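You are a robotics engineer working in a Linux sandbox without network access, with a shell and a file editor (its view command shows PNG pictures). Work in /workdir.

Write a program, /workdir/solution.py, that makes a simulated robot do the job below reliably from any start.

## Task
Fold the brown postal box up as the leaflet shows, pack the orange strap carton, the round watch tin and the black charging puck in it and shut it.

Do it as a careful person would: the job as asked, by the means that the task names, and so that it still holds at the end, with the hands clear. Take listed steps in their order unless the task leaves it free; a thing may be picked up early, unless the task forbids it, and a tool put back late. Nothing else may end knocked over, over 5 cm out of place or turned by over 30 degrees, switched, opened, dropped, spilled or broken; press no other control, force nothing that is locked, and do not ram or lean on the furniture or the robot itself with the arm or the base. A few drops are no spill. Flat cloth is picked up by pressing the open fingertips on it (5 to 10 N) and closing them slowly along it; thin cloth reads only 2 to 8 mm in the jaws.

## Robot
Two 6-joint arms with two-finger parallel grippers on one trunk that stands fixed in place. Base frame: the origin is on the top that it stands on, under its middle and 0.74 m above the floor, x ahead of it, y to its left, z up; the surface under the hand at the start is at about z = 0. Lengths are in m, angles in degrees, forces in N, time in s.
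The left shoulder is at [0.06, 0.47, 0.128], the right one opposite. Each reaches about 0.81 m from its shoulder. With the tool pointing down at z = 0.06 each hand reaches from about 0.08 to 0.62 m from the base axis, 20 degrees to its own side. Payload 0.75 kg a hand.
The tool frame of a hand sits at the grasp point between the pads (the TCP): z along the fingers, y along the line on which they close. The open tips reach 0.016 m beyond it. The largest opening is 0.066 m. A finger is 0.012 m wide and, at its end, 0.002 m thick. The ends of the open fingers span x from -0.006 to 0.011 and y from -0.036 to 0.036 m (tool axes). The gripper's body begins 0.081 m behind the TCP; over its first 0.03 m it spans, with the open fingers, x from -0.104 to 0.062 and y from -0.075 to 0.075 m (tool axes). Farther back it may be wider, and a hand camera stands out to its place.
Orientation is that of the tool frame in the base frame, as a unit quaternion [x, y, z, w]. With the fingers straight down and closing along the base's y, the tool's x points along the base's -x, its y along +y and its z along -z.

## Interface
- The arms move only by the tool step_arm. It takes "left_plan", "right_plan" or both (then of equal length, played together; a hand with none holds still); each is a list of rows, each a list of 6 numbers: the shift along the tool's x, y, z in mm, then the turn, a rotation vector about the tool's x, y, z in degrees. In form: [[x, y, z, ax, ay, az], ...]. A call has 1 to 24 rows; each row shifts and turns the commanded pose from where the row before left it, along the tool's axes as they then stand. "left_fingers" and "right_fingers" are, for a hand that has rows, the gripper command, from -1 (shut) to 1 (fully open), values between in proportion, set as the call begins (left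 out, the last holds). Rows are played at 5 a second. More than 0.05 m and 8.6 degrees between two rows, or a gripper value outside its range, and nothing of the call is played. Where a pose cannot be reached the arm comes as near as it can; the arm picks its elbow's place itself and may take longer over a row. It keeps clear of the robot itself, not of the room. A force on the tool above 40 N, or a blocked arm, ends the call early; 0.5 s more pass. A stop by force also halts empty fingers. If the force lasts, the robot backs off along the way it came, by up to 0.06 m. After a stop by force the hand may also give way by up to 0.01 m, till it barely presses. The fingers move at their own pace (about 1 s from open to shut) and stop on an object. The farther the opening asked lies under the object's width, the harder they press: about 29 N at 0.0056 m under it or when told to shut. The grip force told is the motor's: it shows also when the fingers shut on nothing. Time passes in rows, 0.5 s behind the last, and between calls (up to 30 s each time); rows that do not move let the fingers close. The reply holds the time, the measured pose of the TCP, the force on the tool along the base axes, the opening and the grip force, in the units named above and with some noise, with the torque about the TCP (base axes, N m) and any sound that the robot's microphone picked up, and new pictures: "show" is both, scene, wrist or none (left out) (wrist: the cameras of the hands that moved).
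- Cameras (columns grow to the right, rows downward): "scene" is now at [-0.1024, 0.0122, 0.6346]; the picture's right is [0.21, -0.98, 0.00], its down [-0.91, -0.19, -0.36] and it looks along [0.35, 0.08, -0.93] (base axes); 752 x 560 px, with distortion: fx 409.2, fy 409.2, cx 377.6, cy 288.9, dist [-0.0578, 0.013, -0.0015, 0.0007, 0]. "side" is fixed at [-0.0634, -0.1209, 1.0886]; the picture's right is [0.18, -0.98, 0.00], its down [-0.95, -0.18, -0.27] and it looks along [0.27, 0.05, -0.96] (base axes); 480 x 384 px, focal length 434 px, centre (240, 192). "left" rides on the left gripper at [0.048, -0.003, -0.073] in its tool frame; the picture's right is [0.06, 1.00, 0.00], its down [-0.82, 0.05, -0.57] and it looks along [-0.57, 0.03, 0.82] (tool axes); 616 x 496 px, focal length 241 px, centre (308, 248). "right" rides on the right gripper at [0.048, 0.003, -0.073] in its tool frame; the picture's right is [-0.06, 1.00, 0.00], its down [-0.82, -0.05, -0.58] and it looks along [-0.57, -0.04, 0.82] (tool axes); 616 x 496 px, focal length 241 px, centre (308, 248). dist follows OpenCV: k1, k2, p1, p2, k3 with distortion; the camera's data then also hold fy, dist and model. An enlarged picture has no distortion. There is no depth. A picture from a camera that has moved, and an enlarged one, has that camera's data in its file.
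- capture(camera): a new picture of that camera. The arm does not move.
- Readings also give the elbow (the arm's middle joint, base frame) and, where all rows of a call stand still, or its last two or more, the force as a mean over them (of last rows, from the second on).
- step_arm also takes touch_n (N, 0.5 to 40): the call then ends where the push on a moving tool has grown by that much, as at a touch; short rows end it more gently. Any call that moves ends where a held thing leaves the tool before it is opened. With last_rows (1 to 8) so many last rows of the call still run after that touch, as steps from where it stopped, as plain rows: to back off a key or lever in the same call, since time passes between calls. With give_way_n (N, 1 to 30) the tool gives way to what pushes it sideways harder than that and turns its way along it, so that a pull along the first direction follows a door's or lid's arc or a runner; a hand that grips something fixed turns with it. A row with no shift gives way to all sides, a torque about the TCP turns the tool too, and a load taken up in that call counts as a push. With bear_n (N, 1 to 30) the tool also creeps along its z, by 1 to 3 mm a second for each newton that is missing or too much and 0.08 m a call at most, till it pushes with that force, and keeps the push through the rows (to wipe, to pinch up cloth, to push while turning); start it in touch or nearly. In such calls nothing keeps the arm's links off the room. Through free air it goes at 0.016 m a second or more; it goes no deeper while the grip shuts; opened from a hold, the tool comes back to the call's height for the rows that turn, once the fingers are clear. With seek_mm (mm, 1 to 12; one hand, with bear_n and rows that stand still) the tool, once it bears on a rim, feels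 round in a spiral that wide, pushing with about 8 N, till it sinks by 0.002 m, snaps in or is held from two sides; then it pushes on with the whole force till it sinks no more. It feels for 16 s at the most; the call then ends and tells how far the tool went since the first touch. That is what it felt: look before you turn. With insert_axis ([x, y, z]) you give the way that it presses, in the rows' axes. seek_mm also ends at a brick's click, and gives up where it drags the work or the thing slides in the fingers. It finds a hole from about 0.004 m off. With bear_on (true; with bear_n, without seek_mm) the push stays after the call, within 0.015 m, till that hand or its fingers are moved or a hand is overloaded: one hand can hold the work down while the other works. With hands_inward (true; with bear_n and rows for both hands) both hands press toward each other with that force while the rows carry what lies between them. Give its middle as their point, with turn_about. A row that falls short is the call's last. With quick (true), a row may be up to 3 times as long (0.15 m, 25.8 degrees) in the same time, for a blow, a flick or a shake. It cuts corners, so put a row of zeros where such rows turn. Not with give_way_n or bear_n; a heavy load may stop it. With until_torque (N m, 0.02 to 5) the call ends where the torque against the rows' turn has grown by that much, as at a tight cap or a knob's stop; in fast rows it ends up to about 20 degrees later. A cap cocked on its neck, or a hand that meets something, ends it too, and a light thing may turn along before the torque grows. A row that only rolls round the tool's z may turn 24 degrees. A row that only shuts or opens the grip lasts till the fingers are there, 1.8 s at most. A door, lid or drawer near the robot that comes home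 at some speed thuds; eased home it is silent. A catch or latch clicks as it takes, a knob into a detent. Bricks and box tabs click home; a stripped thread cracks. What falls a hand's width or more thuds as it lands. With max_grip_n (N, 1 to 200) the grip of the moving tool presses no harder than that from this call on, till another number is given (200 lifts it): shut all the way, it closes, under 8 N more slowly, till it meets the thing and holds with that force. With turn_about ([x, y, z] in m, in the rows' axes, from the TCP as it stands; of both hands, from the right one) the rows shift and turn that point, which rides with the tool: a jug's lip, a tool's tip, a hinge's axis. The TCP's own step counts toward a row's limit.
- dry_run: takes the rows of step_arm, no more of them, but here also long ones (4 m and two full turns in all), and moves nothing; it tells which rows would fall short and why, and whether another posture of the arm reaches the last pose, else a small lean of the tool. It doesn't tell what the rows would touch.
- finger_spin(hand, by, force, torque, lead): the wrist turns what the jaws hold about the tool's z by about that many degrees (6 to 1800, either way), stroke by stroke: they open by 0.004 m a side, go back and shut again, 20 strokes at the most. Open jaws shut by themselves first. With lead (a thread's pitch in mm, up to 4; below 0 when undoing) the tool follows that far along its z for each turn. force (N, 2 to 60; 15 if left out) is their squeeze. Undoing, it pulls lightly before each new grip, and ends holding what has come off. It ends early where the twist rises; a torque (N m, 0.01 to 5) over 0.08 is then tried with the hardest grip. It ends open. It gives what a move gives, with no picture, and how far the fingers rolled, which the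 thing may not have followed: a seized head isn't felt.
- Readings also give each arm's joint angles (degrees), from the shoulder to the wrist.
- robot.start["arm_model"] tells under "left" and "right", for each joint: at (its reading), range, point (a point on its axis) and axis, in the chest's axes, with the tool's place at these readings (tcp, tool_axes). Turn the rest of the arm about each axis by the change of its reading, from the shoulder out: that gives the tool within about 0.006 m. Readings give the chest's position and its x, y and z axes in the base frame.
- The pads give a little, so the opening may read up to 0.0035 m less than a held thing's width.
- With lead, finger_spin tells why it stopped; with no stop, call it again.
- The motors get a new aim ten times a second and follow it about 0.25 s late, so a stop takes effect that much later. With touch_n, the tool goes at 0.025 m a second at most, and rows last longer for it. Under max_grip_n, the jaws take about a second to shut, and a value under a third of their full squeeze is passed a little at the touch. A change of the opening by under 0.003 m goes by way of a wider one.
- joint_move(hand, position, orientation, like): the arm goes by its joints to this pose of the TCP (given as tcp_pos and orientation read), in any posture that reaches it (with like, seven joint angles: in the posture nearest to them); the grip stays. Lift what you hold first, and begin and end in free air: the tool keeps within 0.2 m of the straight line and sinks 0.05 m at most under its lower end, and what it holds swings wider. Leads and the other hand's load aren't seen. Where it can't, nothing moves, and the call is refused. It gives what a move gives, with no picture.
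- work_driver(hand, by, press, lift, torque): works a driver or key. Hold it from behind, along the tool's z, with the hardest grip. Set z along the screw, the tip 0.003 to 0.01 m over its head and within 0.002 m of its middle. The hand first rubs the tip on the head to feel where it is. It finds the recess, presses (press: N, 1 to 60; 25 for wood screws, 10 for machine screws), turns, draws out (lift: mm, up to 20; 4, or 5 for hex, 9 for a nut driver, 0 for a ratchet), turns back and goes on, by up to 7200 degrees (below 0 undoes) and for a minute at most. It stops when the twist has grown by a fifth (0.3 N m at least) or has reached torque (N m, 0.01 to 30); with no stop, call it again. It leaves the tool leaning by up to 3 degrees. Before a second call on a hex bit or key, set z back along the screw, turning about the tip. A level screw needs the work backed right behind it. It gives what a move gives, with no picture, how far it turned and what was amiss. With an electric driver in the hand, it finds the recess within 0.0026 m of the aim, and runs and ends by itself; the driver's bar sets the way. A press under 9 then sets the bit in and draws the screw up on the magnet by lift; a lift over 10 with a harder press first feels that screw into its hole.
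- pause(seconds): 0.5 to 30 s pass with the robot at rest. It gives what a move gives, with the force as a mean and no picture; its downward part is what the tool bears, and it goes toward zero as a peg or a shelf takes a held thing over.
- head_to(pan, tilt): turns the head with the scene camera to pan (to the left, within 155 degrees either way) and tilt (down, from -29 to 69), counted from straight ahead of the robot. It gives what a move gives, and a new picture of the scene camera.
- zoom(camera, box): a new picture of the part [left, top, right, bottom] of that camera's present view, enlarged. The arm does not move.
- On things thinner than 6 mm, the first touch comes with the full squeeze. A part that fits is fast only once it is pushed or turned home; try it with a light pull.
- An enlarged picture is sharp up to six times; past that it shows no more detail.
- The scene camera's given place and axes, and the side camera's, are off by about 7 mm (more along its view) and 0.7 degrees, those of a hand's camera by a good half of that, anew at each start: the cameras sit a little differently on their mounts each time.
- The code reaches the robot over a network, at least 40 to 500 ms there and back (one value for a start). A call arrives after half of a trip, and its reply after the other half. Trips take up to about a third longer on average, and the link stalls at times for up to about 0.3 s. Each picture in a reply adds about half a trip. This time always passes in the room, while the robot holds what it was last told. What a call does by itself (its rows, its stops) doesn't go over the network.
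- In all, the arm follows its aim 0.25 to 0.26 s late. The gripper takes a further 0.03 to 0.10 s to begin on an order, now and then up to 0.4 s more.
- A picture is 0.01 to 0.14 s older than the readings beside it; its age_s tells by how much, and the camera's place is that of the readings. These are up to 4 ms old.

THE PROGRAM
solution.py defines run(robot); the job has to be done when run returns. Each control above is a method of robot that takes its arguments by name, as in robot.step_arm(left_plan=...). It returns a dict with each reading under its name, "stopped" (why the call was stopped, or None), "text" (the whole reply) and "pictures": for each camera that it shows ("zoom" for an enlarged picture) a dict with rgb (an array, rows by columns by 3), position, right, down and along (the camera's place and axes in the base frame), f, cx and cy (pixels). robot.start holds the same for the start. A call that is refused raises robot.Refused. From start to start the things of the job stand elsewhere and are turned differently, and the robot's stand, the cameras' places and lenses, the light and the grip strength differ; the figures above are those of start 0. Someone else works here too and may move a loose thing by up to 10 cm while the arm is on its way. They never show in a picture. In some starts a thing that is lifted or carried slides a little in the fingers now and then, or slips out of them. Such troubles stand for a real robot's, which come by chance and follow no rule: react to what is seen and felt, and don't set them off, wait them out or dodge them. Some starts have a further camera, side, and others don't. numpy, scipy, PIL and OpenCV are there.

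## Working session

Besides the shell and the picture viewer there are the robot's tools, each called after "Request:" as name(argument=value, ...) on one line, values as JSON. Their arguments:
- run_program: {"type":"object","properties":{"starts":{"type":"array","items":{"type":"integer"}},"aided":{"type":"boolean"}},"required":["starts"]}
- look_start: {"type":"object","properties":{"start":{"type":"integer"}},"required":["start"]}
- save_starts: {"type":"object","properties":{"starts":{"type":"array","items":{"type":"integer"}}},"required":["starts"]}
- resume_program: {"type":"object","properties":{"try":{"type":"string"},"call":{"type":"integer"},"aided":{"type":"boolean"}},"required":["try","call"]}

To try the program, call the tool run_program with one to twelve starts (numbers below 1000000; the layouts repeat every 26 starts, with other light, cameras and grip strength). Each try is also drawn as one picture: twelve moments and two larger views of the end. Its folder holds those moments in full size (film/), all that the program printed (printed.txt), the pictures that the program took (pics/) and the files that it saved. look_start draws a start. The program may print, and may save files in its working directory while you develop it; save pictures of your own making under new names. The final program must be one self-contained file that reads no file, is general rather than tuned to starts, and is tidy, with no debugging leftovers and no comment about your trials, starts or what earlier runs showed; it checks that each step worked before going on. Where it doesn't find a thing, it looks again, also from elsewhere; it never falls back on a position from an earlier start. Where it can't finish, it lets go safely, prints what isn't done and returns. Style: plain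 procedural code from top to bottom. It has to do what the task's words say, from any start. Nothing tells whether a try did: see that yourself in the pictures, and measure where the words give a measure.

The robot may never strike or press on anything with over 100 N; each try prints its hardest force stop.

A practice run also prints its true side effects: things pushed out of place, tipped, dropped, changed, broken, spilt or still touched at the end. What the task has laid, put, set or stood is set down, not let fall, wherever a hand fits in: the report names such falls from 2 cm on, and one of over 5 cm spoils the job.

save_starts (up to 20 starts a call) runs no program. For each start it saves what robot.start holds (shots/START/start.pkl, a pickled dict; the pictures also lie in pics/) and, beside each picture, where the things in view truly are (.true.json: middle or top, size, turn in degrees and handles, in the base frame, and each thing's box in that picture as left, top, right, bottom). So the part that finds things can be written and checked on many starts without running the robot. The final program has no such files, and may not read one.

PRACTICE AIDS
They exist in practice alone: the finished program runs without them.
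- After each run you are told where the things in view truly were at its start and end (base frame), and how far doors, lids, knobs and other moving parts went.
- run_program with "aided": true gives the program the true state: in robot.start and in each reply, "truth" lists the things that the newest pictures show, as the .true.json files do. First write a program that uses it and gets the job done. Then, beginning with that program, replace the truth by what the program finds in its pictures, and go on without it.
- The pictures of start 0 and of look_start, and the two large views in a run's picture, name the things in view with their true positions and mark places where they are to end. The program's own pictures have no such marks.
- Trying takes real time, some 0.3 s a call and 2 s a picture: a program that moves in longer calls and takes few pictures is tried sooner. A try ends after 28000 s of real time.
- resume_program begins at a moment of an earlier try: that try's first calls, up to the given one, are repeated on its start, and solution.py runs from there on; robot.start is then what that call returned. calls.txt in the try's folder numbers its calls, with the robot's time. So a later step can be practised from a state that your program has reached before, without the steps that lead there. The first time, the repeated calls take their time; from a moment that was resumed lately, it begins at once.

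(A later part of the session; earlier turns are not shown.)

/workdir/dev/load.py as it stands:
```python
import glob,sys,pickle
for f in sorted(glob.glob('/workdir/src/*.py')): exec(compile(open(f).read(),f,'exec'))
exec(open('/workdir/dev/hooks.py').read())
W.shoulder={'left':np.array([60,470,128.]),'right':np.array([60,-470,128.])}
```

```bash
cd /workdir; cat src/40_fold.py
```

```text
# ---------------------------------------------------------------- folding

HOLD = 23  # N with which one hand keeps the box in place


def away(hand):
    """The azimuth in the box frame along which this hand reaches in: the front hand toward the lid."""
    return 90 if hand == W.front else -90


def rest(*hands, rise=60):
    """Take the hands straight up, and then out of the head camera's way."""
    go({hand: [shifted(hand, [0, 0, rise]), home(hand)] for hand in hands}, speed=30, spin=8, exact=False)
    for hand in hands:
        resync(hand)


def let_go():
    """After trouble: loosen both hands' grip, draw the fingers back along themselves, and go to rest."""
    for _ in range(3):
        try:
            for hand in HANDS:
                take_up(hand, W.arm[hand].command)
            low = [hand for hand in HANDS if W.arm[hand].goal.T[2, 3] < 200]
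            if low:
                go({hand: [shifted(hand, [0, 0, 1])] for hand in low}, wait=3, exact=False, max_grip_n=200,
                   grip={hand: min(opening(hand) + 12 * (W.reply[hand + '_finger_force'] > 3), OPEN) for hand in low})
                go({hand: [shifted(hand, 35 * unit(Z - W.arm[hand].goal.T[:3, 2]))] for hand in low}, speed=6, exact=False)
            return rest(*HANDS)
        except Stopped:
            continue


def box_place(x, y, swing=0):
    """The box's pose at that distance ahead of the robot and to the front hand's side, its front toward that hand."""
    return flat_pose(x, y * W.side, 90 + W.side * (90 + swing))


def off_place(place):
    return max(np.linalg.norm(apply(place, p) - apply(W.box, p)) for p in (-90 * Y, 150 * Y))


def slide_box(place, front_spot, within):
    """Press the fingertips of both hands on the card, and slide it to that place."""
    for _ in range(4):
        if off_place(place) < within:
            return
        spots = {W.front: np.array([0, front_spot, THICK]), W.back: np.array([0, 150, THICK])}
        # straight away from the tray first, so that the blank's corners do not sweep it along
        aside = (place - W.box)[1, 3]
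        target = pose(aside * Y) @ W.box if aside * W.side < -25 else place

        def finger(hand, frame, height=0, force=(0, 0, 0)):
            return at(spots[hand] + Z * height, aim(away(hand), 18 if hand == W.front else 6), CORNER, force, frame)
        go({hand: [finger(hand, W.box, 110), finger(hand, W.box, 12)] for hand in HANDS}, speed=30,
           grip={hand: 50 for hand in HANDS})
        go({hand: [finger(hand, W.box), finger(hand, W.box, 0, -18 * Z)] for hand in HANDS}, speed=5)
        spots = {hand: spots[hand] + miss(hand) * [1, 1, 0] for hand in HANDS}
        pull = {hand: 6 * unit(spots[hand] - apply(inv(target) @ W.box, spots[hand])) for hand in HANDS}
        W.box = target
        for _ in range(3):
            go({hand: [finger(hand, target, 0, pull[hand] - 18 * Z)] for hand in HANDS}, speed=7, spin=2)
            lag = {hand: miss(hand) * [-1, -1, 0] for hand in HANDS}
            if max(map(np.linalg.norm, lag.values())) < 3:
                break
            pull = {hand: np.clip(pull[hand] + .35 * lag[hand], -11, 11) for hand in HANDS}
        go({hand: [finger(hand, target, 0, -18 * Z), finger(hand, target, 6)] for hand in HANDS}, speed=7)
        rest(*HANDS)
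        look()


def bend(name):
    """How far a panel stands up from the table, while its parent lies there."""
    return W.angle[name] + (W.angle['inner'] if name == 'top' else 0)


def jaws(hand, name, along=0, tilt=25):
    """Waypoint makers for jaws that close across a low hinge, leaning over its parent panel by the given angle."""
    frame = W.box @ HINGES[name]
    sign = np.sign(frame[:3, 1] @ (frame[:3, 3] - W.shoulder[hand] + [60, 0, 0]))

    def by_tip(x, z, lean, width, force=(0, 0, 0)):
        """By the tip on the parent's side; with a negative width, by the other."""
        return at([x, along, z], Ry(lean) @ aim(90 * sign, 0), TIP - Y * sign * width / 2, force, frame)

    def by_middle(radius, lean, aside=0, force=(0, 0, 0)):
        return at(Ry(lean) @ [aside, along, radius], Ry(lean) @ aim(90 * sign, tilt), TIP, force, frame)
    return by_tip, by_middle


def carry_box(place, within):
    """Take the box by its finished front wall, and draw it to that place."""
    def astride(height, frame):
        return at((0, -68, height), aim(90 + 90 * W.side, 0), frame=frame)
    hand = W.front
    for _ in range(3):
        if off_place(place) < within:
            return
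        go({hand: [astride(130, W.box), astride(62, W.box)]}, speed=30, spin=8, grip={hand: 36})
        settle(hand, within=2)
        go({hand: [astride(30, W.box)]}, speed=10)
        set_grip(hand, 0)
        go({hand: [astride(32, W.box), astride(32, place)]}, speed=10, spin=2)
        W.box = place
        settle(hand)
        go({hand: [astride(30, place)]})
        set_grip(hand, 36)
        rest(hand)
        look()


def pry_up(hand, name, along, attempt, most=50, inside=6.5):
    """One fingertip presses on the card beside the hinge; the other grips the low panel's edge and lifts it."""
    tip, _ = jaws(hand, name, along)
    span, top = width_of(name) * cos_sin(bend(name))[0] + inside, THICK / 2
    wide, press = min(span + 10, OPEN), -28 * Z
    go({hand: [tip(inside, 100, -2, wide), tip(inside, 10, -2, wide)]}, speed=30, grip={hand: wide})
    settle(hand, within=1.5)
    go({hand: [tip(inside, top, -2, wide), tip(inside, top, -2, wide, press)]}, speed=3)
    go({hand: [tip(inside, top, -2, span, press)]}, speed=1.5, grip={hand: span - 24}, wait=2, max_grip_n=7)
    # on a flat panel the outer tip dips till it bears on the table, which shows as the inner one slides up to the hinge
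    for dip in np.arange(3.4, 6.5, .3) if bend(name) < 5 else []:
        go({hand: [tip(inside, top, -dip, span, press + 5 * X)]}, spin=1)
        press = press * 34 / max(load(hand), 34)
        if opening(hand) < width_of(name) + (1.5, 0, 3)[attempt % 3]:
            break
    for lean, squeeze, push, wait in (15, 13, 5, 0), (26, 9, 6, 5), (36, 6, 7, 0), (most, 4, 7, 18):
        go({hand: [tip(inside, top, lean, opening(hand), press + push * X)]}, spin=2, max_grip_n=squeeze, wait=wait)
        st(hand, name, 'lean')
        if opening(hand) < span - 16:
            break
    wide = min(opening(hand) + 7, OPEN)
    go({hand: [tip(inside, top, lean, opening(hand), press / 2 + 4 * X)]})
    go({hand: [tip(inside + 1, top + 5, lean, wide)]}, speed=3, grip={hand: wide})
    go({hand: [tip(inside + 3, 35, lean, OPEN)]}, speed=10, grip={hand: OPEN}, max_grip_n=200)
    rest(hand)


def scoop(hand, name, middle):
    """Take a raised panel flat between the jaws; returns the lean at which they hold it."""
    now = bend(name)
    lean = max(now - 90, -20)
    c, s = cos_sin(90 + lean - now)
    outer, inner = -width_of(name) * s - 8, -15 * s / c + 10
    aside = (outer + inner) / 2
    go({hand: [middle(90, lean, aside), middle(45, lean, aside)]}, speed=30, grip={hand: inner - outer})
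    settle(hand, within=2)
    go({hand: [middle(15, lean, aside)]}, speed=8)
    go({hand: [middle(17, lean, 0, -6 * Z)]}, speed=4, grip={hand: 0}, wait=3)
    return lean


def crease(hand, name, angle, along=0):
    """Bend a raised panel far over, and hold it there while the crease sets."""
    _, middle = jaws(hand, name, along)
    lean, press = scoop(hand, name, middle), -6 * Z
    go({hand: [middle(19, a, 0, press) for a in np.linspace(lean, angle - 90, 8)]}, speed=7, spin=5, wait=25)
    back = min(-5, .645 * (angle - 10) - 90)
    go({hand: [middle(19, a, 0, -3 * Z) for a in np.linspace(angle - 90, back, 6)]}, speed=7, spin=5)
    go({hand: [middle(21, back)]}, grip={hand: 24}, wait=2)
    rest(hand)


def hold(hand, spot, tilt, width=44, press=HOLD):
    """Press the open fingertips on the card, so that the box stays where it is."""
    def finger(height, force=(0, 0, 0)):
        return at(spot + height * Z, aim(away(hand), tilt), CORNER, force)
    go({hand: [finger(110), finger(12)]}, speed=30, grip={hand: width})
    if spot[2] > THICK:
        settle(hand)
    go({hand: [finger(0), finger(0, -press * Z)]}, speed=5)


def work_against(hand, holder, goal, extra, **options):
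    """Go to the waypoint with an extra push, which the holding hand bears; returns the push that would have got there."""
    goal = SimpleNamespace(T=goal.T, point=goal.point, force=goal.force + extra)
    held = shifted(holder, [0, 0, 0])
    held.force = -.6 * goal.force * [1, 1, 0] - HOLD * Z
    go({hand: [goal], holder: [held]}, **options)
    T, points, axes = chain(hand, W.arm[hand].q)
    levers = np.cross(axes, apply(T, goal.point) - points)
    extra = extra - .6 * np.linalg.solve(levers.T / STIFFNESS @ levers / 1000, W.box[:3, :3] @ miss(hand))
    return np.clip(extra, -8, 8)


def twist_ear(hand, name, angle):
    """Take an ear by its top edge, turn it about its hinge with the wrist, and hold it there while the crease sets."""
    frame = hinge_frame(name)
    up = np.sign(frame[2, 1])
    R = Rx(90 * up) @ Rz(180) @ Ry(-15)

    def astride(a, height=24):
        return at(Ry(a) @ [-31 - .27 * (height - 24), up * height, 0], Ry(a) @ R, frame=frame)
    now = W.angle[name]
    go({hand: [astride(now, 130), astride(now, 62)]}, speed=30, spin=8, grip={hand: 34})
    settle(hand, within=2)
    go({hand: [astride(now)]}, speed=12)
    set_grip(hand, 0)
    go({hand: [astride(a) for a in np.linspace(now, angle, 10)]}, spin=8, wait=22)
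    trace(hand, 'ear')
    go({hand: [astride(a) for a in np.linspace(angle, 88, 5)]}, spin=8)
    set_grip(hand, 24)
    go({hand: [astride(88, 100)]})


def squeeze(hand, holder, goal, width, extra, wait=2):
    """Work against the holder while the jaws close on card that gives way, which the robot may take for a lost grip."""
    for tries_left in range(6, -1, -1):
        try:
            return work_against(hand, holder, goal, extra, speed=3, grip={hand: width}, wait=wait)
        except Stopped as stop:
            if 'held thing' not in str(stop) or not tries_left:
                raise


def on_front(wall, top=0, inner=0, radius=0):
    """A point on the inner wall's outer face, by the three creases' angles, in the frame of the front wall's hinge."""
    return (Ry(wall) @ (Ry(top) @ (Ry(inner) @ [-radius, 0, -2] - 6.8 * X) - 48.2 * X))[::2]


def lift_off(hand):
    """Ease a hand's push first, so that it leaves the card where it is."""
    go({hand: [shifted(hand, [0, 0, 0]), shifted(hand, [0, 0, 6])]}, speed=3)
    rest(hand)


def raise_front():
    """The shut fingertips wedge under the raised inner wall and stand the front wall up against the ears."""
    hand, holder = W.front, W.back
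    tip, _ = jaws(hand, 'front')
    bent = bend('top')
    x, z = on_front(0, 0, bent, width_of('inner'))
    go({hand: [tip(x - 14, 100, -45, 0), tip(x - 14, z, -45, 0)]}, speed=30, grip={hand: 0})
    settle(hand, within=1.5)
    hold(holder, (0, 45, THICK), 35)
    go({hand: [tip(x - 2, 12, -45, 0)]}, speed=4)
    extra = np.zeros(3)
    for x in -74, -66, -59:
        extra = work_against(hand, holder, tip(x, 12, -45, 0, 5 * X), extra, speed=4)
    for wall, wait in (20, 0), (35, 0), (50, 0), (65, 0), (77, 0), (86, 12):
        goal = tip(*on_front(wall, 0, bent, 3), -45, 0, Ry(wall + 15) @ Z * 6)
        extra = work_against(hand, holder, goal, extra * .7, speed=6, wait=wait)
    go({hand: [tip(*on_front(wall, 0, bent, 3), -45, 0) for wall in (75, 60, 45)] + [tip(-75, 60, -45, 0)]}, speed=8)
    lift_off(holder)
    rest(hand)


def curl_top():
    """The jaws clamp the inner wall and its crease straight, and turn it far over about the front wall's top."""
    hand = W.front
    tip, _ = jaws(hand, 'front')

    def clamp(wall, lean, aside=0, back=-4, press=0):
        x, _, z = Ry(lean) @ [aside, 0, back] - Ry(wall) @ X * 48.2
        return tip(x, z, lean, 0, -press * Z)
    wall = W.angle['front']
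    lean = max(wall - 90, -44)
    go({hand: [tip(-100, 140, lean + 10, 0), clamp(wall, lean + 10, 14, 70)]}, speed=25, grip={hand: 46})
    settle(hand, within=1.5)
    go({hand: [clamp(wall, lean + 10, 14)]}, speed=12)
    trace(hand, 'astride')
    go({hand: [clamp(wall, lean)]}, speed=4, grip={hand: 0}, wait=3)
    trace(hand, 'clamped')
    for wall, lean, back, press in ((42, -26, -3, 7), (30, -22, -2, 8), (15, -18, 0, 9), (1, -12, 2, 14),
                                    (0, 10, 3, 20), (0, 25, 3, 22), (0, 37, 4, 22)):
        go({hand: [clamp(wall, lean, 0, back, press)]}, spin=4, wait=20 * (lean == 37))
        trace(hand, 'lean%d' % lean)
    go({hand: [clamp(4, 0, 0, 3, 3)]}, spin=5)
    set_grip(hand, 30)
    go({hand: [clamp(4, -5, 0, 70)]}, speed=12)
    rest(hand)
    W.angle['inner'] = 22


def roll_in():
    """One finger stands the front wall up, the other turns the inner wall over the ears; both squeeze it till its tabs click."""
    hand, holder = W.front, W.back
    tip, _ = jaws(hand, 'front')
    go({hand: [tip(-80, 100, -45, -OPEN), tip(-72, 14, -45, -OPEN)]}, speed=30, grip={hand: OPEN})
    settle(hand, within=1.5)
    hold(holder, (0, 58, THICK), 42)
    go({hand: [tip(-58, 3, -45, -OPEN), tip(-46, 3, -45, -OPEN)]}, speed=4)
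    extra = np.zeros(3)
    for wall in 8, 22, 38, 54, 68, 80, 88:
        x, _, z = Ry(wall) @ [-37, 0, -1.5]
        extra = work_against(hand, holder, tip(x, z, -45, -OPEN, Ry(max(wall, 45)) @ Z * 6), extra * .7, speed=4)
    for lean, width in (-32, 54), (-20, 46), (-9, 42):
        extra = work_against(hand, holder, tip(-2.5, 36, lean, -width, 4 * X - 4 * Z), extra * .7, spin=4, grip={hand: width})
        trace(hand, 'lean%d %s' % (lean, extra))
    for z, width in (33, 37), (22, 33), (12, 30), (10, 29):
        extra = squeeze(hand, holder, tip(width - 2, z, 0, width, -4 * Z), width, extra)
        trace(hand, 'w%d %s' % (width, extra), z < 20)
    # the last push comes low on the inner wall, and rocking the jaws lifts its tabs over the floor
    for lean in 0, 0, 0, -10, 0, -14, 0, -14, 0:
        width = opening(hand)
        squeeze(hand, holder, tip(-1.5, 10, lean, 4 - width, -3 * X), max(width - 10, 0), extra * [1, 1, 0], wait=6)
        trace(hand, 'rock%d' % lean, True)
        if opening(hand) < 10.5:
            break
    play({hand: [[0.] * 6] * 12}, {hand: 0})
    trace(hand, 'squeeze', True)
    go({hand: [tip(8.3, 10, 0, 10)]}, grip={hand: 56}, wait=4)
    trace(hand, 'open', True)
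    rest(hand)
    lift_off(holder)
    W.angle.update({(name, side): 89 for name in ('side', 'front ear') for side in (-1, 1)}, top=80, inner=100)


def seat_tabs():
    """Press down on the double wall until both its tabs are heard to click into the floor."""
    for y, press in (-70, 30), (-68, 33), (-71.5, 33):
        if W.clicks < 2:
            hold(W.front, (0, y, 52), 3, OPEN, press)
            go({W.front: [W.arm[W.front].goal]}, wait=8)
            lift_off(W.front)
            look()
    if W.clicks < 2:
        raise Failed("the inner wall's tabs did not click")
    W.angle.update(front=89.5, top=90, inner=90)


def pinch(name, angles, radius, along, slant, roll=0, pull=0):
    """A waypoint with a panel flat between the jaws, which come in along its hinge, slanted toward its free edge."""
    frame = W.box @ folded(name, W.angle | angles) @ HINGES[name]
    lid = W.box @ folded('lid', W.angle | angles)
    up = np.sign(along)
    return at([-radius, along, 0], Rx(90 * up) @ Rz(180) @ Ry(-slant) @ Rz(roll), TIP, frame[:3, :3].T @ lid[:3, 1] * pull, frame)


def by_flap(back, flap, radius=17, pull=2, tilt=25):
    return pinch('flap', {'back': back, 'lid': 0, 'flap': flap}, radius, W.side * .01, 90 - tilt, 180, pull)


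def raise_back():
    """Take the lid by its raised end and carry it up, till the back wall stands against the ears."""
    hand, tilt = W.back, -15
    scoop(hand, 'flap', jaws(hand, 'flap', 0, tilt)[1])
    hold(W.front, (-30 * W.side, 4, THICK), 23)
    go({hand: [by_flap(back, max(0, 70 - .85 * back), tilt=tilt) for back in range(0, 93, 7)]}, speed=12, wait=20)
    go({hand: [by_flap(back, -3, tilt=tilt) for back in (84, 76, 68, 60)]}, speed=12)
    set_grip(hand, 40)
    go({hand: [by_flap(60, -3, 80, 0, tilt)]})
    rest(hand)
    lift_off(W.front)


def twist_wing(side, angle, slant=26):
    """Take a wing of the raised lid by its corner, and turn it far over about its hinge."""
    hand, name = W.back, ('wing', side)

    def astride(a, slant, off=0):
        c, s = cos_sin(slant)
        return pinch(name, {name: a}, 32 + (off - 10) * s, -side * (22 + (off - 10) * c), slant, 180)
    now = W.angle[name]
    go({hand: [astride(now, 8, 90), astride(now, 8, 45)]}, speed=25, spin=8, grip={hand: 44})
    settle(hand, within=2)
    go({hand: [astride(now, 8)]}, speed=12)
    set_grip(hand, 0)
    go({hand: [astride(a, 8) for a in np.linspace(now, 80, 6)]}, wait=5)
    go({hand: [astride(65, 8), astride(50, 8)]})
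    set_grip(hand, 9)
    go({hand: [astride(50, slant)]})
    set_grip(hand, 0)
    go({hand: [astride(a, slant) for a in np.linspace(50, angle, 8)]}, wait=32)
    trace(hand, 'wing over', True)
    go({hand: [astride(a, slant) for a in np.linspace(angle, 92, 5)]}, spin=8)
    set_grip(hand, 24)
    go({hand: [astride(92, slant, 90)]})


def twist_flap(angle):
    """Take the flap and turn it in; the lid dips meanwhile, as the wrist cannot lean far enough."""
    hand, back, rests = W.back, W.angle['back'] + W.angle['lid'] * .73, .645 * (angle - 10)
    hold(W.front, (-30 * W.side, 4, THICK), 23)
    go({hand: [by_flap(back, 15, 110, 0), by_flap(back, 15, 60, 0)]}, speed=25, spin=8, grip={hand: 50})
    settle(hand, within=2)
    go({hand: [by_flap(back, 15, 17, 0)]}, speed=12)
    set_grip(hand, 0)
    low = 135 - angle
    go({hand: [by_flap(*v) for v in np.linspace((back, 15), (low, angle), 12)]}, speed=10, wait=22)
    trace(hand, 'flap over', True)
    go({hand: [by_flap(*v) for v in np.linspace((low, angle), (135 - rests, rests), 6)]}, speed=10, wait=12)
    trace(hand, 'flap up', True)
    go({hand: [by_flap(*v) for v in np.linspace((135 - rests, rests), (42, rests), 4)]}, speed=10)
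    set_grip(hand, 30)
    go({hand: [by_flap(42, rests, 80, 0)]})
    rest(hand)
    lift_off(W.front)
```

```bash
cd /workdir; cat src/30_box.py src/60_shut.py; for s in 36 48; do echo; echo "=== $s"; tail -42 runs/061_start$s/log.txt | cut -c1-210; done
```

```text
# ---------------------------------------------------------------- the box's model

def mirrored(half):
    return half + [(-x, y) for x, y in half[::-1]]


def make_panels():
    """Each panel's parent, a point on its hinge, the way it extends from there, and its outline when flat."""
    panels = {
        'floor': (None, None, None, mirrored([(86.5, -71.5), (86.5, 71.5)])),
        'front': ('floor', (0, -71.5), -Y, mirrored([(87.8, -119.7), (87.8, -71.5)])),
        'top': ('front', (0, -119.7), -Y, mirrored([(84, -126.5), (84, -119.7)])),
        'inner': ('top', (0, -126.5), -Y, mirrored([(80.6, -172.3), (84, -126.5)])),
        'back': ('floor', (0, 71.5), Y, mirrored([(86.4, 71.5), (86.4, 119.5)])),
        'lid': ('back', (0, 119.5), Y, mirrored([(82, 119.5), (82, 252.6)])),
        'flap': ('lid', (0, 252.6), Y, mirrored([(77, 252.6), (65.1, 291.6)]))}
    for s in (-1, 1):
        for name, parent, hinge, way, outline in [
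                ('side', 'floor', (86.5, 0), s * X, [(86.5, -68.3), (134.3, -68.3), (134.3, 68.3), (86.5, 68.3)]),
                ('front ear', ('side', s), (86.5, -68.3), -Y, [(89.7, -68.3)] + HALF_OUTLINE[1]),
                ('back ear', ('side', s), (86.5, 68.3), Y, HALF_OUTLINE[3] + [(89.7, 68.3)]),
                ('wing', 'lid', (81.7, 200), s * X, [(81.7, 126)] + HALF_OUTLINE[4][:8])]:
            panels[name, s] = (parent, (s * hinge[0], hinge[1]), way, [(s * x, y) for x, y in outline])
    return panels


PANELS = make_panels()
# a frame on each hinge of the flat box: the panel lies along -x and folds up about y
HINGES = {name: pose([*point, THICK / 2], np.stack([-way, np.cross(way, Z), Z], 1))
          for name, (parent, point, way, _) in PANELS.items() if parent}
TABS = [[(s * x, y) for x, y in HALF_OUTLINE[0][1:5]] for s in (-1, 1)]
SLABS = [(name, np.array([[x, y, z] for z in (0, THICK) for x, y in outline]))
         for name, outline in [(name, panel[3]) for name, panel in PANELS.items()] + [('inner', tab) for tab in TABS]]


@lru_cache(maxsize=999)
def hinge_turn(name, angle):
    return HINGES[name] @ pose([0, 0, 0], Ry(angle)) @ inv(HINGES[name])


def folded(name, angles):
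    """What takes a panel's points from their flat places to their folded ones, in the box frame."""
    return np.eye(4) if name == 'floor' else folded(PANELS[name][0], angles) @ hinge_turn(name, angles[name])


def hinge_frame(name):
    """The hinge's frame as it now stands in the base frame, fixed to the panel's parent."""
    return W.box @ folded(PANELS[name][0], W.angle) @ HINGES[name]


def width_of(name):
    """From a panel's hinge to its free edge; the wall top counts as one with the inner wall."""
    outline = np.array([[x, y, 0] for x, y in PANELS['inner' if name == 'top' else name][3]])
    return -apply(inv(HINGES[name]), outline)[:, 0].min()


# ---------------------------------------------------------------- following the box with the head camera

def zoom_on(points, margin):
    """An enlarged picture of these points from the head camera, with the camera's calibrated pose."""
    uv, (height, width) = pixels(W.scene, apply(inv(W.head), points)), W.scene['rgb'].shape[:2]
    box = np.clip(np.r_[uv.min(0) - margin, uv.max(0) + margin], 0, [width, height] * 2)
    picture = W.robot.zoom(camera='scene', box=[int(v) for v in box])['pictures']['zoom']
    return picture, W.head @ inv(camera_pose(W.scene)) @ camera_pose(picture)


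def card_maps(picture):
    """How much warmer than the table each pixel is; and a vote from -1 for the table to 1 for card, lit or not."""
    rgb = cv2.GaussianBlur(picture['rgb'].astype(np.float32), (0, 0), .8)
    ratio = np.log((rgb[..., 0] + 6) / (rgb[..., 2] + 6))
    table = np.percentile(ratio[rgb.mean(2) > .6 * np.median(rgb)], 15)
    card = np.median(ratio[ratio > min(table + .3, ratio.max() - .01)])
    return rgb[..., 0] - np.exp(table) * rgb[..., 2], np.clip((ratio - table) / (card - table) * 3 - 1.5, -1, 1)


def silhouette(picture, T, angles):
    """The pixels that the box covers, when T is its pose in the camera's frame."""
    mask = np.zeros(picture['rgb'].shape[:2], np.uint8)
    for name, corners in SLABS:
        uv = pixels(picture, apply(T @ folded(name, angles), corners))
        cv2.fillConvexPoly(mask, cv2.convexHull(np.round(uv * 16).astype(np.int32)), 1, shift=4)
    return mask


def slab_edges():
    """For each slab, points on the rims of both its faces, and the rim's direction at each."""
    edges = []
    for name, corners in SLABS:
        rims = [points_along(np.vstack([face, face[:1]]), 3) for face in np.split(corners, 2)]
        points, along = (np.vstack([rim[i].reshape(-1, 3) for rim in rims]) for i in (0, 1))
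        edges.append((name, np.stack([points, points + along])))
    return edges


EDGES = slab_edges()


def rim_pixels(picture, T, angles):
    return pixels(picture, np.hstack([apply(T @ folded(name, angles), points) for name, points in EDGES]))


def fit_outline(picture, camera, maps, box, angles, free, reaches):
    """The box's pose and free angles that lay its silhouette on the card's edges; and the share that agrees."""
    warmth, vote = maps
    for reach in reaches:
        T = inv(camera) @ box
        mask, (uv, ahead) = silhouette(picture, T, angles), rim_pixels(picture, T, angles)
        normal = (ahead - uv)[:, ::-1] * [1, -1] / (np.linalg.norm(ahead - uv, axis=1)[:, None] + 1e-9)
        inside = [sample(mask.astype(float), uv + normal * step) for step in (-1.6, 1.6)]
        normal *= np.sign(inside[0] - inside[1])[:, None]
        rim = (abs(inside[0] - inside[1]) > .8) & (uv.min(1) > reach + 5) & (mask.shape[::-1] - uv > reach + 5).all(1)
        if rim.sum() < 60:
            return box, angles, 0
        steps = np.arange(-reach - 5, reach + 5.1, .5)
        lines = uv[rim, None] + normal[rim, None] * steps[:, None]
        warm, card = sample(warmth, lines), sample(vote, lines)
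        step_down = (card[:, 4:-16] > 0) & (card[:, 17:-3] < 0)
        slope = (warm[:, 8:-12] - warm[:, 12:-8]) / np.maximum(warm[:, 4:-16], 8)
        place, found = strongest(steps[10:-10], slope, step_down, .15)
        used = np.flatnonzero(rim)[found]
        hits = uv[used] + normal[used] * place[found, None]

        def state(x):
            return box @ flat_pose(*x[:3]), angles | {name: angles[name] + change for name, change in zip(free, x[3:])}

        def misfit(x):
            moved, bent = state(x)
            across = ((rim_pixels(picture, inv(camera) @ moved, bent)[0, used] - hits) * normal[used]).sum(1)
            return np.r_[across, .1 * x]
        fit = least_squares(misfit, np.zeros(3 + len(free)), loss='cauchy', f_scale=max(.5, reach / 5))
        box, angles = state(fit.x)
    return box, angles, (abs(fit.fun[:len(used)]) < 1.6 * picture['f'] / T[2, 3]).sum() / rim.sum()


def by_cut_edge(picture, vote, T, angles, name, low, high):
    """The angle at which the dark cut edge of an upright panel is seen; against other card it has no silhouette."""
    light = np.log(picture['rgb'].mean(2).astype(np.float32) + 10)
    dark = cv2.GaussianBlur(cv2.morphologyEx(light, cv2.MORPH_BLACKHAT, np.ones((5, 5))) * (vote > -.5), (0, 0), 1)
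    outline = np.array(PANELS[name][3])
    edge = outline[abs(outline[:, 0]) > abs(outline[:, 0]).max() - .5]
    points = np.c_[np.linspace(edge[0], edge[-1], 40)[6:-2], np.full(32, THICK / 2)]
    return max(range(low, high), key=lambda angle: np.mean(np.sqrt(sample(
        dark, pixels(picture, apply(T @ folded(name, angles | {name: angle}), points))))))


def track(picture, camera, box, angles, ranges):
    """Search for the box's pose and for the angles within their ranges, first by overlap and then by edges."""
    maps = card_maps(picture)

    def overlap(box, angles):
        return maps[1][silhouette(picture, inv(camera) @ box, angles) > 0].sum()

    def slide(box, steps):
        for step in steps:
            for _ in range(10):
                moves = [box @ flat_pose(*move) for move in step * np.vstack([np.zeros(3), np.eye(3), -np.eye(3)]) * [1, 1, .4]]
                best = np.argmax([overlap(moved, angles) for moved in moves])
                box = moves[best]
                if best == 0:
                    break
        return box
    box, _, _ = fit_outline(picture, camera, maps, slide(box, (16, 8, 4, 2)), angles, [], (8, 4))
    if ranges:
        grid = product(*[np.linspace(*limits, 30 // len(ranges)) for limits in ranges.values()])
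        angles = max((angles | dict(zip(ranges, values)) for values in grid), key=lambda bent: overlap(box, bent))
    box, angles, share = fit_outline(picture, camera, maps, slide(box, (4, 2)), angles, list(ranges), (8, 5, 3))
    for name, (low, high) in ranges.items():
        if name[0] in ('front ear', 'back ear') or name[0] in ('side', 'wing') and angles[name] > 55:
            low = low if 'ear' in name[0] else 50
            angles = angles | {name: by_cut_edge(picture, maps[1], inv(camera) @ box, angles, name, low, high)}
    return box, angles, share


def look(ranges=None):
    """Bring the box's pose up to date, and the angles that are named with the range in which they may lie."""
    for margin in (35, 60, 150, 60, 35):
        corners = np.vstack([apply(W.box @ folded(name, W.angle), corners) for name, corners in SLABS])
        box, angles, share = track(*zoom_on(corners, margin), W.box, W.angle, ranges or {})
        moved = np.linalg.norm(box[:3, 3] - W.box[:3, 3])
        if share > .5:
            W.box, W.angle = box, angles
            if moved < 25:
                return
    raise Failed('the box does not look as it should')


# ---------------------------------------------------------------- shutting

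def on_lid(back, lid, push, radius=88, tilt=45):
    """A waypoint with the fingertips on the lid's outer face, or, while the lid is low, the fingers under its end."""
    frame, R = folded('lid', {'back': back, 'lid': lid}), Ry(-15 * W.side) @ aim(away(W.back), tilt)
    if back + lid < 100 - tilt:
        under = 133 - radius
        return at(apply(frame, (0, 253.5, 0)), R, (-1.6 - .17 * under, 0, 16 - under), frame[:3, 2] * push)
    corner = CORNER if back + lid > 180 - tilt else (-1.6, 0, 16)
    return at(apply(frame, (0, 119.5 + radius, 0)), R, corner, frame[:3, 2] * push)


def on_ridge(tilt, height=0, force=(0, 0, 0), y=-67.5):
    return at((0, y, 51 + height), Ry(-15 * W.side) @ aim(away(W.front), tilt, 180), (-1.6, 0, 16), force)


def shut_lid():
    """One hand swings the lid over; the other holds the front wall, and its fingers guide the flap in like a shoehorn."""
    hand, holder = W.back, W.front
    back, lid = W.angle['back'], W.angle['lid']
    start = on_lid(back - 7, lid, 0)
    above = SimpleNamespace(T=pose(W.box[:3, 1] * 30 + 90 * Z) @ start.T, point=start.point, force=start.force)
    beside = SimpleNamespace(T=pose(W.box[:3, 1] * 12) @ start.T, point=start.point, force=start.force)
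    go({hand: [above, beside], holder: [on_ridge(45, 90), on_ridge(45, 10)]}, speed=25, spin=8, grip={hand: 0, holder: 0})
    settle(holder)
    go({holder: [on_ridge(45), on_ridge(45, 0, -23 * Z), on_ridge(45, 0, 5 * Y - 23 * Z)]}, speed=4)
    go({hand: [start] + [on_lid(b, lid, 2.5) for b in np.linspace(back, 89, 9)]}, speed=12)
    go({hand: [on_lid(89, a, 4) for a in np.linspace(lid, 35, 5)]}, speed=10)
    for a, radius in (44, 75), (52, 62), (60, 55):
        go({hand: [on_lid(89, a, 6, radius)]}, speed=4)
        trace(hand, 'lid%d' % a)
    for tilt, a, push in (45, 62, 9), (35, 61, 13), (25, 60, 13), (12, 62, 13), (12, 68, 15), (12, 74, 15):
        go({holder: [on_ridge(tilt, 0, 6 * Y - 20 * Z)], hand: [on_lid(89, a, push, 55)]}, speed=3, spin=3)
        trace(hand, 'tilt%d lid%d %s %s' % (tilt, a, W.reply[hand + '_wrist_force'], W.reply[holder + '_wrist_force']))
    go({hand: [on_lid(89, 78, 7, 55)]}, speed=3)
    trace(hand, 'eased')
    go({holder: [on_ridge(12, 0, -6 * Z), on_ridge(15, 2, y=-72), on_ridge(25, 15, y=-90)]}, speed=4)
    rest(holder)
    trace(hand, 'free')
    for push in range(20):
        go({hand: [on_lid(89, 90, push, 55)]}, speed=2)
        trace(hand, 'push %.1f' % push)
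        if miss(hand)[2] < .3:
            break
    play({hand: [[0.] * 6] * 40})
    lift_off(hand)

=== 36
LOOK t523 191,-103,178 mv 0,2,-0 sh 0.73 F=90 | err -0,0,0.1 | true  
> seat_tabs call 314
   HEARD click, click call 318
LOOK t547 191,-102,178 mv 0,-0,-0 sh 0.73  | err 0,0,0.1 | true  
== mark 5 call 331 t 550.4
> twist_ear right ('back ear', -1) 148 call 333
> twist_ear right ('back ear', 1) 148 call 342
LOOK t622 191,-103,178 mv 0,0,0 sh 0.72 Lb=87 Rb=86 | err -1,0,0.1 | true Lb=86 Rb=86 
== mark 6 call 365 t 625.8
> carry_box 9 call 365
LOOK t645 163,14,181 mv -1,0,1 sh 0.74  | err -0,0,-0.1 | true  
> pry_up right flap 0 0 call 382
   STOP call 391 t 663.5 stopped in row 2 (right hand): the force on the tool passed its limit at 45 N (the reading pry_up:849 < g:1655 < lift_edge:1457
Letting go to try again: the arm was stopped in row 2 (right hand): the force on the tool passed its limit at 45 N (the readings are from after the stop); the commanded pose is now the measured one
> let_go call 391
LOOK t671 164,13,180 mv -0,0,-0 sh 0.75  | err -1,1,-0.2 | true flap=0 
> carry_box 16 call 404
> pry_up right flap 0 1 call 404
   STOP call 415 t 691.8 stopped in row 2 (right hand): the force on the tool passed its limit at 46 N (the reading pry_up:854 < g:1655 < lift_edge:1457
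Letting go to try again: the arm was stopped in row 2 (right hand): the force on the tool passed its limit at 46 N (the readings are from after the stop); the commanded pose is now the measured one
> let_go call 415
LOOK t700 164,14,181 mv 0,-1,0 sh 0.72  | err -1,1,-0.1 | true flap=0 
> carry_box 16 call 428
> pry_up right flap 0 2 call 428
   STOP call 437 t 717.7 stopped in row 2 (right hand): the force on the tool passed its limit at 46 N (the reading pry_up:849 < g:1655 < lift_edge:1457
Letting go to try again: the arm was stopped in row 2 (right hand): the force on the tool passed its limit at 46 N (the readings are from after the stop); the commanded pose is now the measured one
> let_go call 437
LOOK t725 164,14,180 mv -0,0,-0 sh 0.77  | err -1,1,-0.2 | true flap=0 
> carry_box 16 call 450
> pry_up right flap 0 3 call 450
   STOP call 460 t 744.6 stopped in row 2 (right hand): the force on the tool passed its limit at 48 N (the reading pry_up:849 < g:1655 < lift_edge:1457
Letting go to try again: the arm was stopped in row 2 (right hand): the force on the tool passed its limit at 48 N (the readings are from after the stop); the commanded pose is now the measured one
> let_go call 460
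LOOK t752 164,14,180 mv -0,-0,-0 sh 0.71  | err -0,1,-0.2 | true flap=0 
> carry_box 16 call 473
> pry_up right flap 0 4 call 473
   STOP call 484 t 772.1 stopped in row 1 (right hand): the force on the tool passed its limit at 47 N (the reading pry_up:849 < g:1655 < lift_edge:1457
Letting go to try again: the arm was stopped in row 1 (right hand): the force on the tool passed its limit at 47 N (the readings are from after the stop); the commanded pose is now the measured one
> let_go call 484
LOOK t780 164,14,180 mv -0,-0,0 sh 0.73  | err -0,1,-0.2 | true flap=0 
EXC Failed('the panel flap stays at -1 degrees') bring:1394 < fold_back_wall:1458 < do:1491 < steps:1650
   # end dbox 0,-1,0 Lf=90 Rf=90 F=89 T=88 I=91

=== 48
  locate charging puck 0.97 233.5 310.5 0
> pack watch tin call 602
LOOK t979 159,15,180 mv -0,-0,-0 sh 0.77  | err -2,1,-0.8 | true T=84 I=95 
  locate strap carton 0.95 151.5 15.0 90
  locate watch tin 0.87 85.5 299.5 0
  locate charging puck 0.97 233.5 310.5 0
  locate watch tin 0.86 84.0 297.5 0
  at watch tin [0.7 0.2 0. ] 0 66
  down watch tin [ 0.2 -0.6 -1.3] 52.5
LOOK t1017 159,14,180 mv -0,1,-1 sh 0.65  | err -1,1,-0.3 | true T=84 I=95 
  locate strap carton 0.94 152.5 14.5 89
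  locate watch tin 0.86 202.0 2.5 0
  locate charging puck 0.97 233.5 310.5 0
> pack charging puck call 636
LOOK t1017 159,14,180 mv -0,0,-0 sh 0.64  | err -1,1,-0.4 | true T=84 I=95 
  locate strap carton 0.94 152.5 14.5 89
  locate watch tin 0.86 202.0 2.5 0
  locate charging puck 0.97 233.5 310.5 0
  locate charging puck 0.41 247.0 316.0 0
Packing the charging puck again: the charging puck has been moved
> let_go call 647
LOOK t1035 159,14,180 mv -0,0,0 sh 0.63  | err -1,1,-0.4 | true T=84 I=95 
  locate strap carton 0.94 152.5 14.5 89
  locate watch tin 0.86 202.0 2.5 0
  locate charging puck 0.97 135.5 288.0 0
  locate charging puck 0.96 133.0 287.0 0
  at charging puck [1.2 0.8 0.1] 0 58
  down charging puck [ 1.1 -0.6 -0.9] 40.5
LOOK t1067 158,12,180 mv 1,3,0 sh 0.58  | err -2,1,-1.1 | true Lb=83 T=84 I=95 
  locate strap carton 0.96 152.0 12.0 90
  locate watch tin 0.86 201.5 0.5 0
  locate charging puck 0.90 112.0 0.5 0
LOOK t1067 158,12,180 mv 0,0,-0 sh 0.58  | err -2,1,-1.1 | true Lb=83 T=84 I=95 
  locate strap carton 0.96 152.0 12.0 90
  locate watch tin 0.86 201.5 0.5 0
  locate charging puck 0.90 112.0 0.5 0
== mark 9 call 694 t 1076.4
> carry_box 20 call 694
> shut_lid call 694
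LOOK t1134 158,12,180 mv 0,0,0 sh 0.15 B=28 | err -1,4,-0.1 | true Lb=90 Rb=90 T=86 I=93 B=88 flap=88 
EXC Failed('the box does not look as it should') look:725 < look:1590 < bring:1392 < shut_box:1479 < do:1491 < steps:1650
   # end dbox 1,-4,0 L=89 Lf=90 Rf=90 Lb=90 Rb=90 F=89 T=86 I=93 B=88 flap=88
```

```bash
cd /workdir; cat dev/forces.py; python3 dev/forces.py runs/061_start36 382 392; grep -h STOP runs/061_start*/log.txt | cut -c1-170; for d in runs/061_start*; do echo $d $(head -1 $d/log.txt) $(grep -c 'pry_up' $d/log.txt) $(grep -c 'twist_wing' $d/log.txt); grep -A3 'twist_wing' $d/log.txt | grep LOOK | cut -c1-150; done
```

```text
exec(open('/workdir/dev/load.py').read())
L=pickle.load(open(sys.argv[1]+'/log.pkl','rb'))
a,b=(int(x) for x in sys.argv[2:4]) if len(sys.argv)>2 else (0,1e9)
for e in L:
    if a<=e['n']<=b:
        r=e['r']; print(e['n'],r['time'],*['%s F%s ff%s p%s w%.0f'%(h[0],np.array(r[h+'_wrist_force']).round().astype(int),e['arm'][h]['goal'].force.round().astype(int),(np.array(r[h+'_tcp_pos'])*1000).round().astype(int),r[h+'_width']*1000) for h in HANDS],(r['stopped'] or '')[:50])
383 650.7 l F[-1  0  2] ff[0 0 0] p[238 386 245] w36 r F[2 1 3] ff[0 0 0] p[ 169 -274   27] w55 
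384 654.0 l F[-1  0  2] ff[0 0 0] p[238 386 245] w36 r F[ 1  0 23] ff[  0   0 -28] p[ 170 -274   18] w55 
385 655.9 l F[0 0 0] ff[0 0 0] p[238 386 245] w36 r F[-3 -4 25] ff[  0   0 -28] p[ 169 -270   18] w45 
386 657.2 l F[0 0 0] ff[0 0 0] p[238 387 245] w36 r F[ 0 -3 30] ff[  0   5 -28] p[ 169 -270   18] w45 
387 658.2 l F[-1  0  1] ff[0 0 0] p[238 387 245] w36 r F[ 0 -4 29] ff[  0   5 -28] p[ 169 -270   18] w45 
388 659.3 l F[-1  0  1] ff[0 0 0] p[238 387 245] w36 r F[-1 -2 32] ff[  0   5 -28] p[ 169 -270   18] w45 
389 660.4 l F[-2  0  1] ff[0 0 0] p[238 387 244] w36 r F[ 1 -2 31] ff[  0   5 -28] p[ 169 -270   18] w45 
390 662.0 l F[ 0 -1  1] ff[0 0 0] p[238 387 244] w36 r F[ 2 -2 32] ff[  0   5 -28] p[ 169 -270   18] w43 
391 663.5 l F[-3  2 -2] ff[0 0 0] p[238 387 244] w36 r F[-1  0  0] ff[  0   5 -28] p[ 168 -270   18] w44 stopped in row 2 (right hand): the force on the to
392 665.1 l F[-2  1 -1] ff[0 0 0] p[238 387 244] w36 r F[-2 -1 -5] ff[0 0 0] p[ 169 -271   20] w43 
   STOP call 340 t 553.5 stopped in row 6 (left hand): the held thing left the tool; the commanded pose is now the  work_against:905 < squeeze:936 < roll_in:1022
   STOP call 297 t 494.4 stopped in row 4 (left hand): the held thing left the tool; the commanded pose is now the  work_against:905 < squeeze:936 < roll_in:1017
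   STOP call 299 t 498.1 stopped in row 3 (left hand): the held thing left the tool; the commanded pose is now the  work_against:905 < squeeze:936 < roll_in:1017
   STOP call 301 t 502.0 stopped in row 3 (left hand): the held thing left the tool; the commanded pose is now the  work_against:905 < squeeze:936 < roll_in:1017
   STOP call 302 t 504.6 stopped in row 10 (left hand): the held thing left the tool; the commanded pose is now the work_against:905 < squeeze:936 < roll_in:1017
   STOP call 401 t 679.5 stopped in row 2 (right hand): the force on the tool passed its limit at 45 N (the reading pry_up:854 < g:1655 < lift_edge:1457
   STOP call 290 t 484.0 stopped in row 4 (left hand): the held thing left the tool; the commanded pose is now the  work_against:905 < squeeze:936 < roll_in:1017
   STOP call 293 t 490.7 stopped in row 3 (left hand): the held thing left the tool; the commanded pose is now the  work_against:905 < squeeze:936 < roll_in:1017
   STOP call 391 t 663.5 stopped in row 2 (right hand): the force on the tool passed its limit at 45 N (the reading pry_up:849 < g:1655 < lift_edge:1457
   STOP call 415 t 691.8 stopped in row 2 (right hand): the force on the tool passed its limit at 46 N (the reading pry_up:854 < g:1655 < lift_edge:1457
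   STOP call 437 t 717.7 stopped in row 2 (right hand): the force on the tool passed its limit at 46 N (the reading pry_up:849 < g:1655 < lift_edge:1457
   STOP call 460 t 744.6 stopped in row 2 (right hand): the force on the tool passed its limit at 48 N (the reading pry_up:849 < g:1655 < lift_edge:1457
   STOP call 484 t 772.1 stopped in row 1 (right hand): the force on the tool passed its limit at 47 N (the reading pry_up:849 < g:1655 < lift_edge:1457
   STOP call 321 t 511.5 stopped in row 3 (left hand): the held thing left the tool; the commanded pose is now the  work_against:905 < squeeze:936 < roll_in:1017
   STOP call 460 t 749.1 stopped in row 4 (right hand): the force on the tool passed its limit at 41 N (the reading pry_up:854 < g:1655 < lift_edge:1457
   STOP call 415 t 671.9 stopped in row 2 (right hand): the force on the tool passed its limit at 45 N (the reading pry_up:849 < g:1655 < lift_edge:1457
   STOP call 439 t 699.4 stopped in row 2 (right hand): the force on the tool passed its limit at 49 N (the reading pry_up:849 < g:1655 < lift_edge:1457
   STOP call 322 t 511.6 stopped in row 3 (left hand): the held thing left the tool; the commanded pose is now the  work_against:905 < squeeze:936 < roll_in:1017
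   STOP call 130 t 239.7 stopped in row 6 (right hand): the held thing left the tool; the commanded pose is now the pry_up:859 < g:1655 < step:1412
   STOP call 317 t 614.3 stopped in row 6 (left hand): the held thing left the tool; the commanded pose is now the  work_against:905 < squeeze:936 < roll_in:1022
   STOP call 378 t 590.3 stopped in row 7 (left hand): the held thing left the tool; the commanded pose is now the  work_against:905 < squeeze:936 < roll_in:1022
   STOP call 380 t 595.8 stopped in row 8 (left hand): the held thing left the tool; the commanded pose is now the  work_against:905 < squeeze:936 < roll_in:1022
runs/061_start28 wing (157, 34) 5 2
LOOK t878 152,14,180 mv 0,-1,0 sh 0.78 B=35 flap=-16 Lw=89 | err -0,2,-0.0 | true T=86 I=93 B=36 flap=-16 Lw=90 
LOOK t943 154,14,181 mv -2,-0,1 sh 0.78 B=36 flap=-15 Rw=87 | err -0,2,-0.4 | true T=86 I=93 B=37 flap=-16 Rw=88 
LOOK t998 154,14,181 mv 0,0,0 sh 0.74 B=27 lid=2 flap=69 | err 0,2,-0.3 | true T=86 I=93 B=29 lid=0 flap=68 
runs/061_start29 wing (157, 34) 7 2
LOOK t860 155,12,180 mv 0,-1,0 sh 0.77 B=33 flap=-11 Lw=87 | err 0,1,0.4 | true T=85 I=94 B=35 flap=-17 Lw=89 
LOOK t923 155,13,180 mv -0,-1,0 sh 0.81 B=32 flap=-16 Rw=89 | err 0,1,0.8 | true T=85 I=94 B=34 flap=-20 Rw=90 
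LOOK t977 155,14,180 mv 0,-1,0 sh 0.80 B=27 lid=2 flap=70 | err 0,1,0.9 | true T=85 I=94 B=29 lid=0 flap=69 
runs/061_start36 wing (163, 34) 14 0
runs/061_start38 wing (163, 34) 5 2
LOOK t982 151,13,179 mv 1,-1,-0 sh 0.76 B=34 flap=-14 Lw=89 | err -1,2,-0.2 | true T=86 I=94 B=35 flap=-17 Lw=90 
LOOK t1053 152,13,180 mv -1,-0,0 sh 0.79 B=34 flap=-15 Rw=89 | err -1,1,0.1 | true T=86 I=94 B=36 flap=-17 Rw=90 
LOOK t1115 151,14,180 mv 0,-0,0 sh 0.79 B=28 lid=2 flap=69 | err -2,1,0.1 | true T=86 I=94 B=30 lid=0 flap=68 
runs/061_start43 wing (163, 34) 7 2
LOOK t930 154,11,180 mv 1,-1,0 sh 0.70 B=33 flap=-19 Lw=89 | err -0,2,-0.2 | true B=34 flap=-20 Lw=90 
LOOK t993 153,12,180 mv 0,-1,1 sh 0.74 B=33 flap=-20 Rw=89 | err 0,1,0.4 | true B=35 lid=-2 flap=-20 Rw=90 
LOOK t1046 154,12,181 mv -1,0,0 sh 0.76 B=27 lid=2 flap=70 | err -0,2,-0.2 | true B=30 lid=0 flap=69 
runs/061_start44 wing (163, 34) 5 2
LOOK t800 153,14,180 mv -0,-1,0 sh 0.74 B=32 flap=-7 Lw=87 | err -1,0,0.5 | true T=86 I=93 B=34 flap=-14 Lw=91 
LOOK t861 154,15,181 mv -1,-1,0 sh 0.75 B=31 flap=-7 Rw=89 | err -1,1,-0.0 | true T=86 I=93 B=37 lid=-5 flap=-14 Lw=91 Rw=88 
LOOK t915 153,16,181 mv 1,-1,-0 sh 0.77 B=29 flap=68 | err -1,0,-0.2 | true T=86 I=93 B=31 lid=-2 flap=69 Lw=91 
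runs/061_start46 wing (158, 26) 9 2
LOOK t872 157,14,179 mv -2,-2,-1 sh 0.72 B=33 flap=5 Lw=88 | err -1,1,-0.5 | true T=87 B=34 flap=4 Lw=89 
LOOK t933 157,15,180 mv -1,-1,1 sh 0.82 B=34 flap=6 Rw=88 | err -1,1,-0.1 | true T=87 B=34 flap=4 Rw=89 
LOOK t987 157,15,180 mv 0,0,-0 sh 0.78 B=27 lid=2 flap=69 | err -1,1,-0.1 | true T=87 B=29 lid=0 flap=69 
runs/061_start47 wing (158, 26) 5 2
LOOK t812 156,16,178 mv -2,-3,-2 sh 0.72 B=33 Lw=88 | err -1,1,-0.2 | true B=34 flap=3 Lw=88 
LOOK t874 158,15,179 mv -1,0,1 sh 0.81 B=33 Rw=88 | err -0,1,-0.1 | true B=34 flap=3 Rw=89 
LOOK t928 157,17,179 mv 0,-1,0 sh 0.82 B=29 lid=2 flap=68 | err -1,1,-0.1 | true B=30 lid=0 flap=68 
runs/061_start48 wing (158, 26) 5 2
LOOK t827 157,13,179 mv -2,-2,-1 sh 0.74 B=35 flap=6 Lw=87 | err -1,0,-0.2 | true T=84 I=95 B=35 flap=3 Lw=88 
LOOK t888 159,14,180 mv -1,-1,2 sh 0.78 B=35 flap=10 Rw=87 | err -1,0,-0.7 | true T=84 I=95 B=36 flap=2 Rw=87 
LOOK t942 159,15,180 mv 0,-1,0 sh 0.75 B=28 flap=70 | err -2,1,-0.7 | true T=84 I=95 B=30 lid=0 flap=68 
runs/061_start49 wing (163, 34) 6 2
LOOK t950 152,12,179 mv 1,-0,0 sh 0.79 B=33 flap=-7 Lw=87 | err -1,1,0.2 | true T=84 I=95 B=35 flap=-12 Lw=90 
LOOK t1020 153,13,180 mv -0,-1,0 sh 0.85 B=32 flap=-7 Rw=90 | err -0,1,0.4 | true T=84 I=95 B=36 lid=-2 flap=-14 Lw=90 Rw=89 
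LOOK t1081 152,13,179 mv 1,-0,-0 sh 0.82 B=28 lid=3 flap=68 | err -1,1,0.0 | true T=84 I=95 B=30 lid=0 flap=69 Lw=90 
runs/061_start50 wing (157, 34) 6 2
LOOK t910 153,11,179 mv 1,1,-0 sh 0.78 B=33 flap=-9 Lw=88 | err -1,1,-0.3 | true B=34 flap=-12 Lw=89 
LOOK t971 153,12,179 mv -1,-1,0 sh 0.79 B=32 flap=-12 Rw=89 | err -0,2,-0.1 | true B=35 flap=-14 Rw=90 
LOOK t1025 153,12,180 mv -0,-0,0 sh 0.79 B=27 lid=2 flap=69 | err -0,2,-0.0 | true T=87 B=29 lid=0 flap=69 
runs/061_start51 wing (157, 34) 5 2
LOOK t925 152,14,180 mv 1,-1,-0 sh 0.75 B=35 flap=-13 Lw=88 | err -0,1,-0.1 | true T=84 I=95 B=37 flap=-14 Lw=90 
LOOK t991 152,13,180 mv -1,1,0 sh 0.81 B=35 flap=-11 Rw=90 | err -1,1,-0.1 | true T=84 I=95 B=38 lid=-2 flap=-14 Rw=89 
LOOK t1049 152,13,180 mv 0,-1,-0 sh 0.77 B=27 lid=3 flap=69 | err -1,2,-0.2 | true T=84 I=95 B=30 lid=0 flap=69 
```

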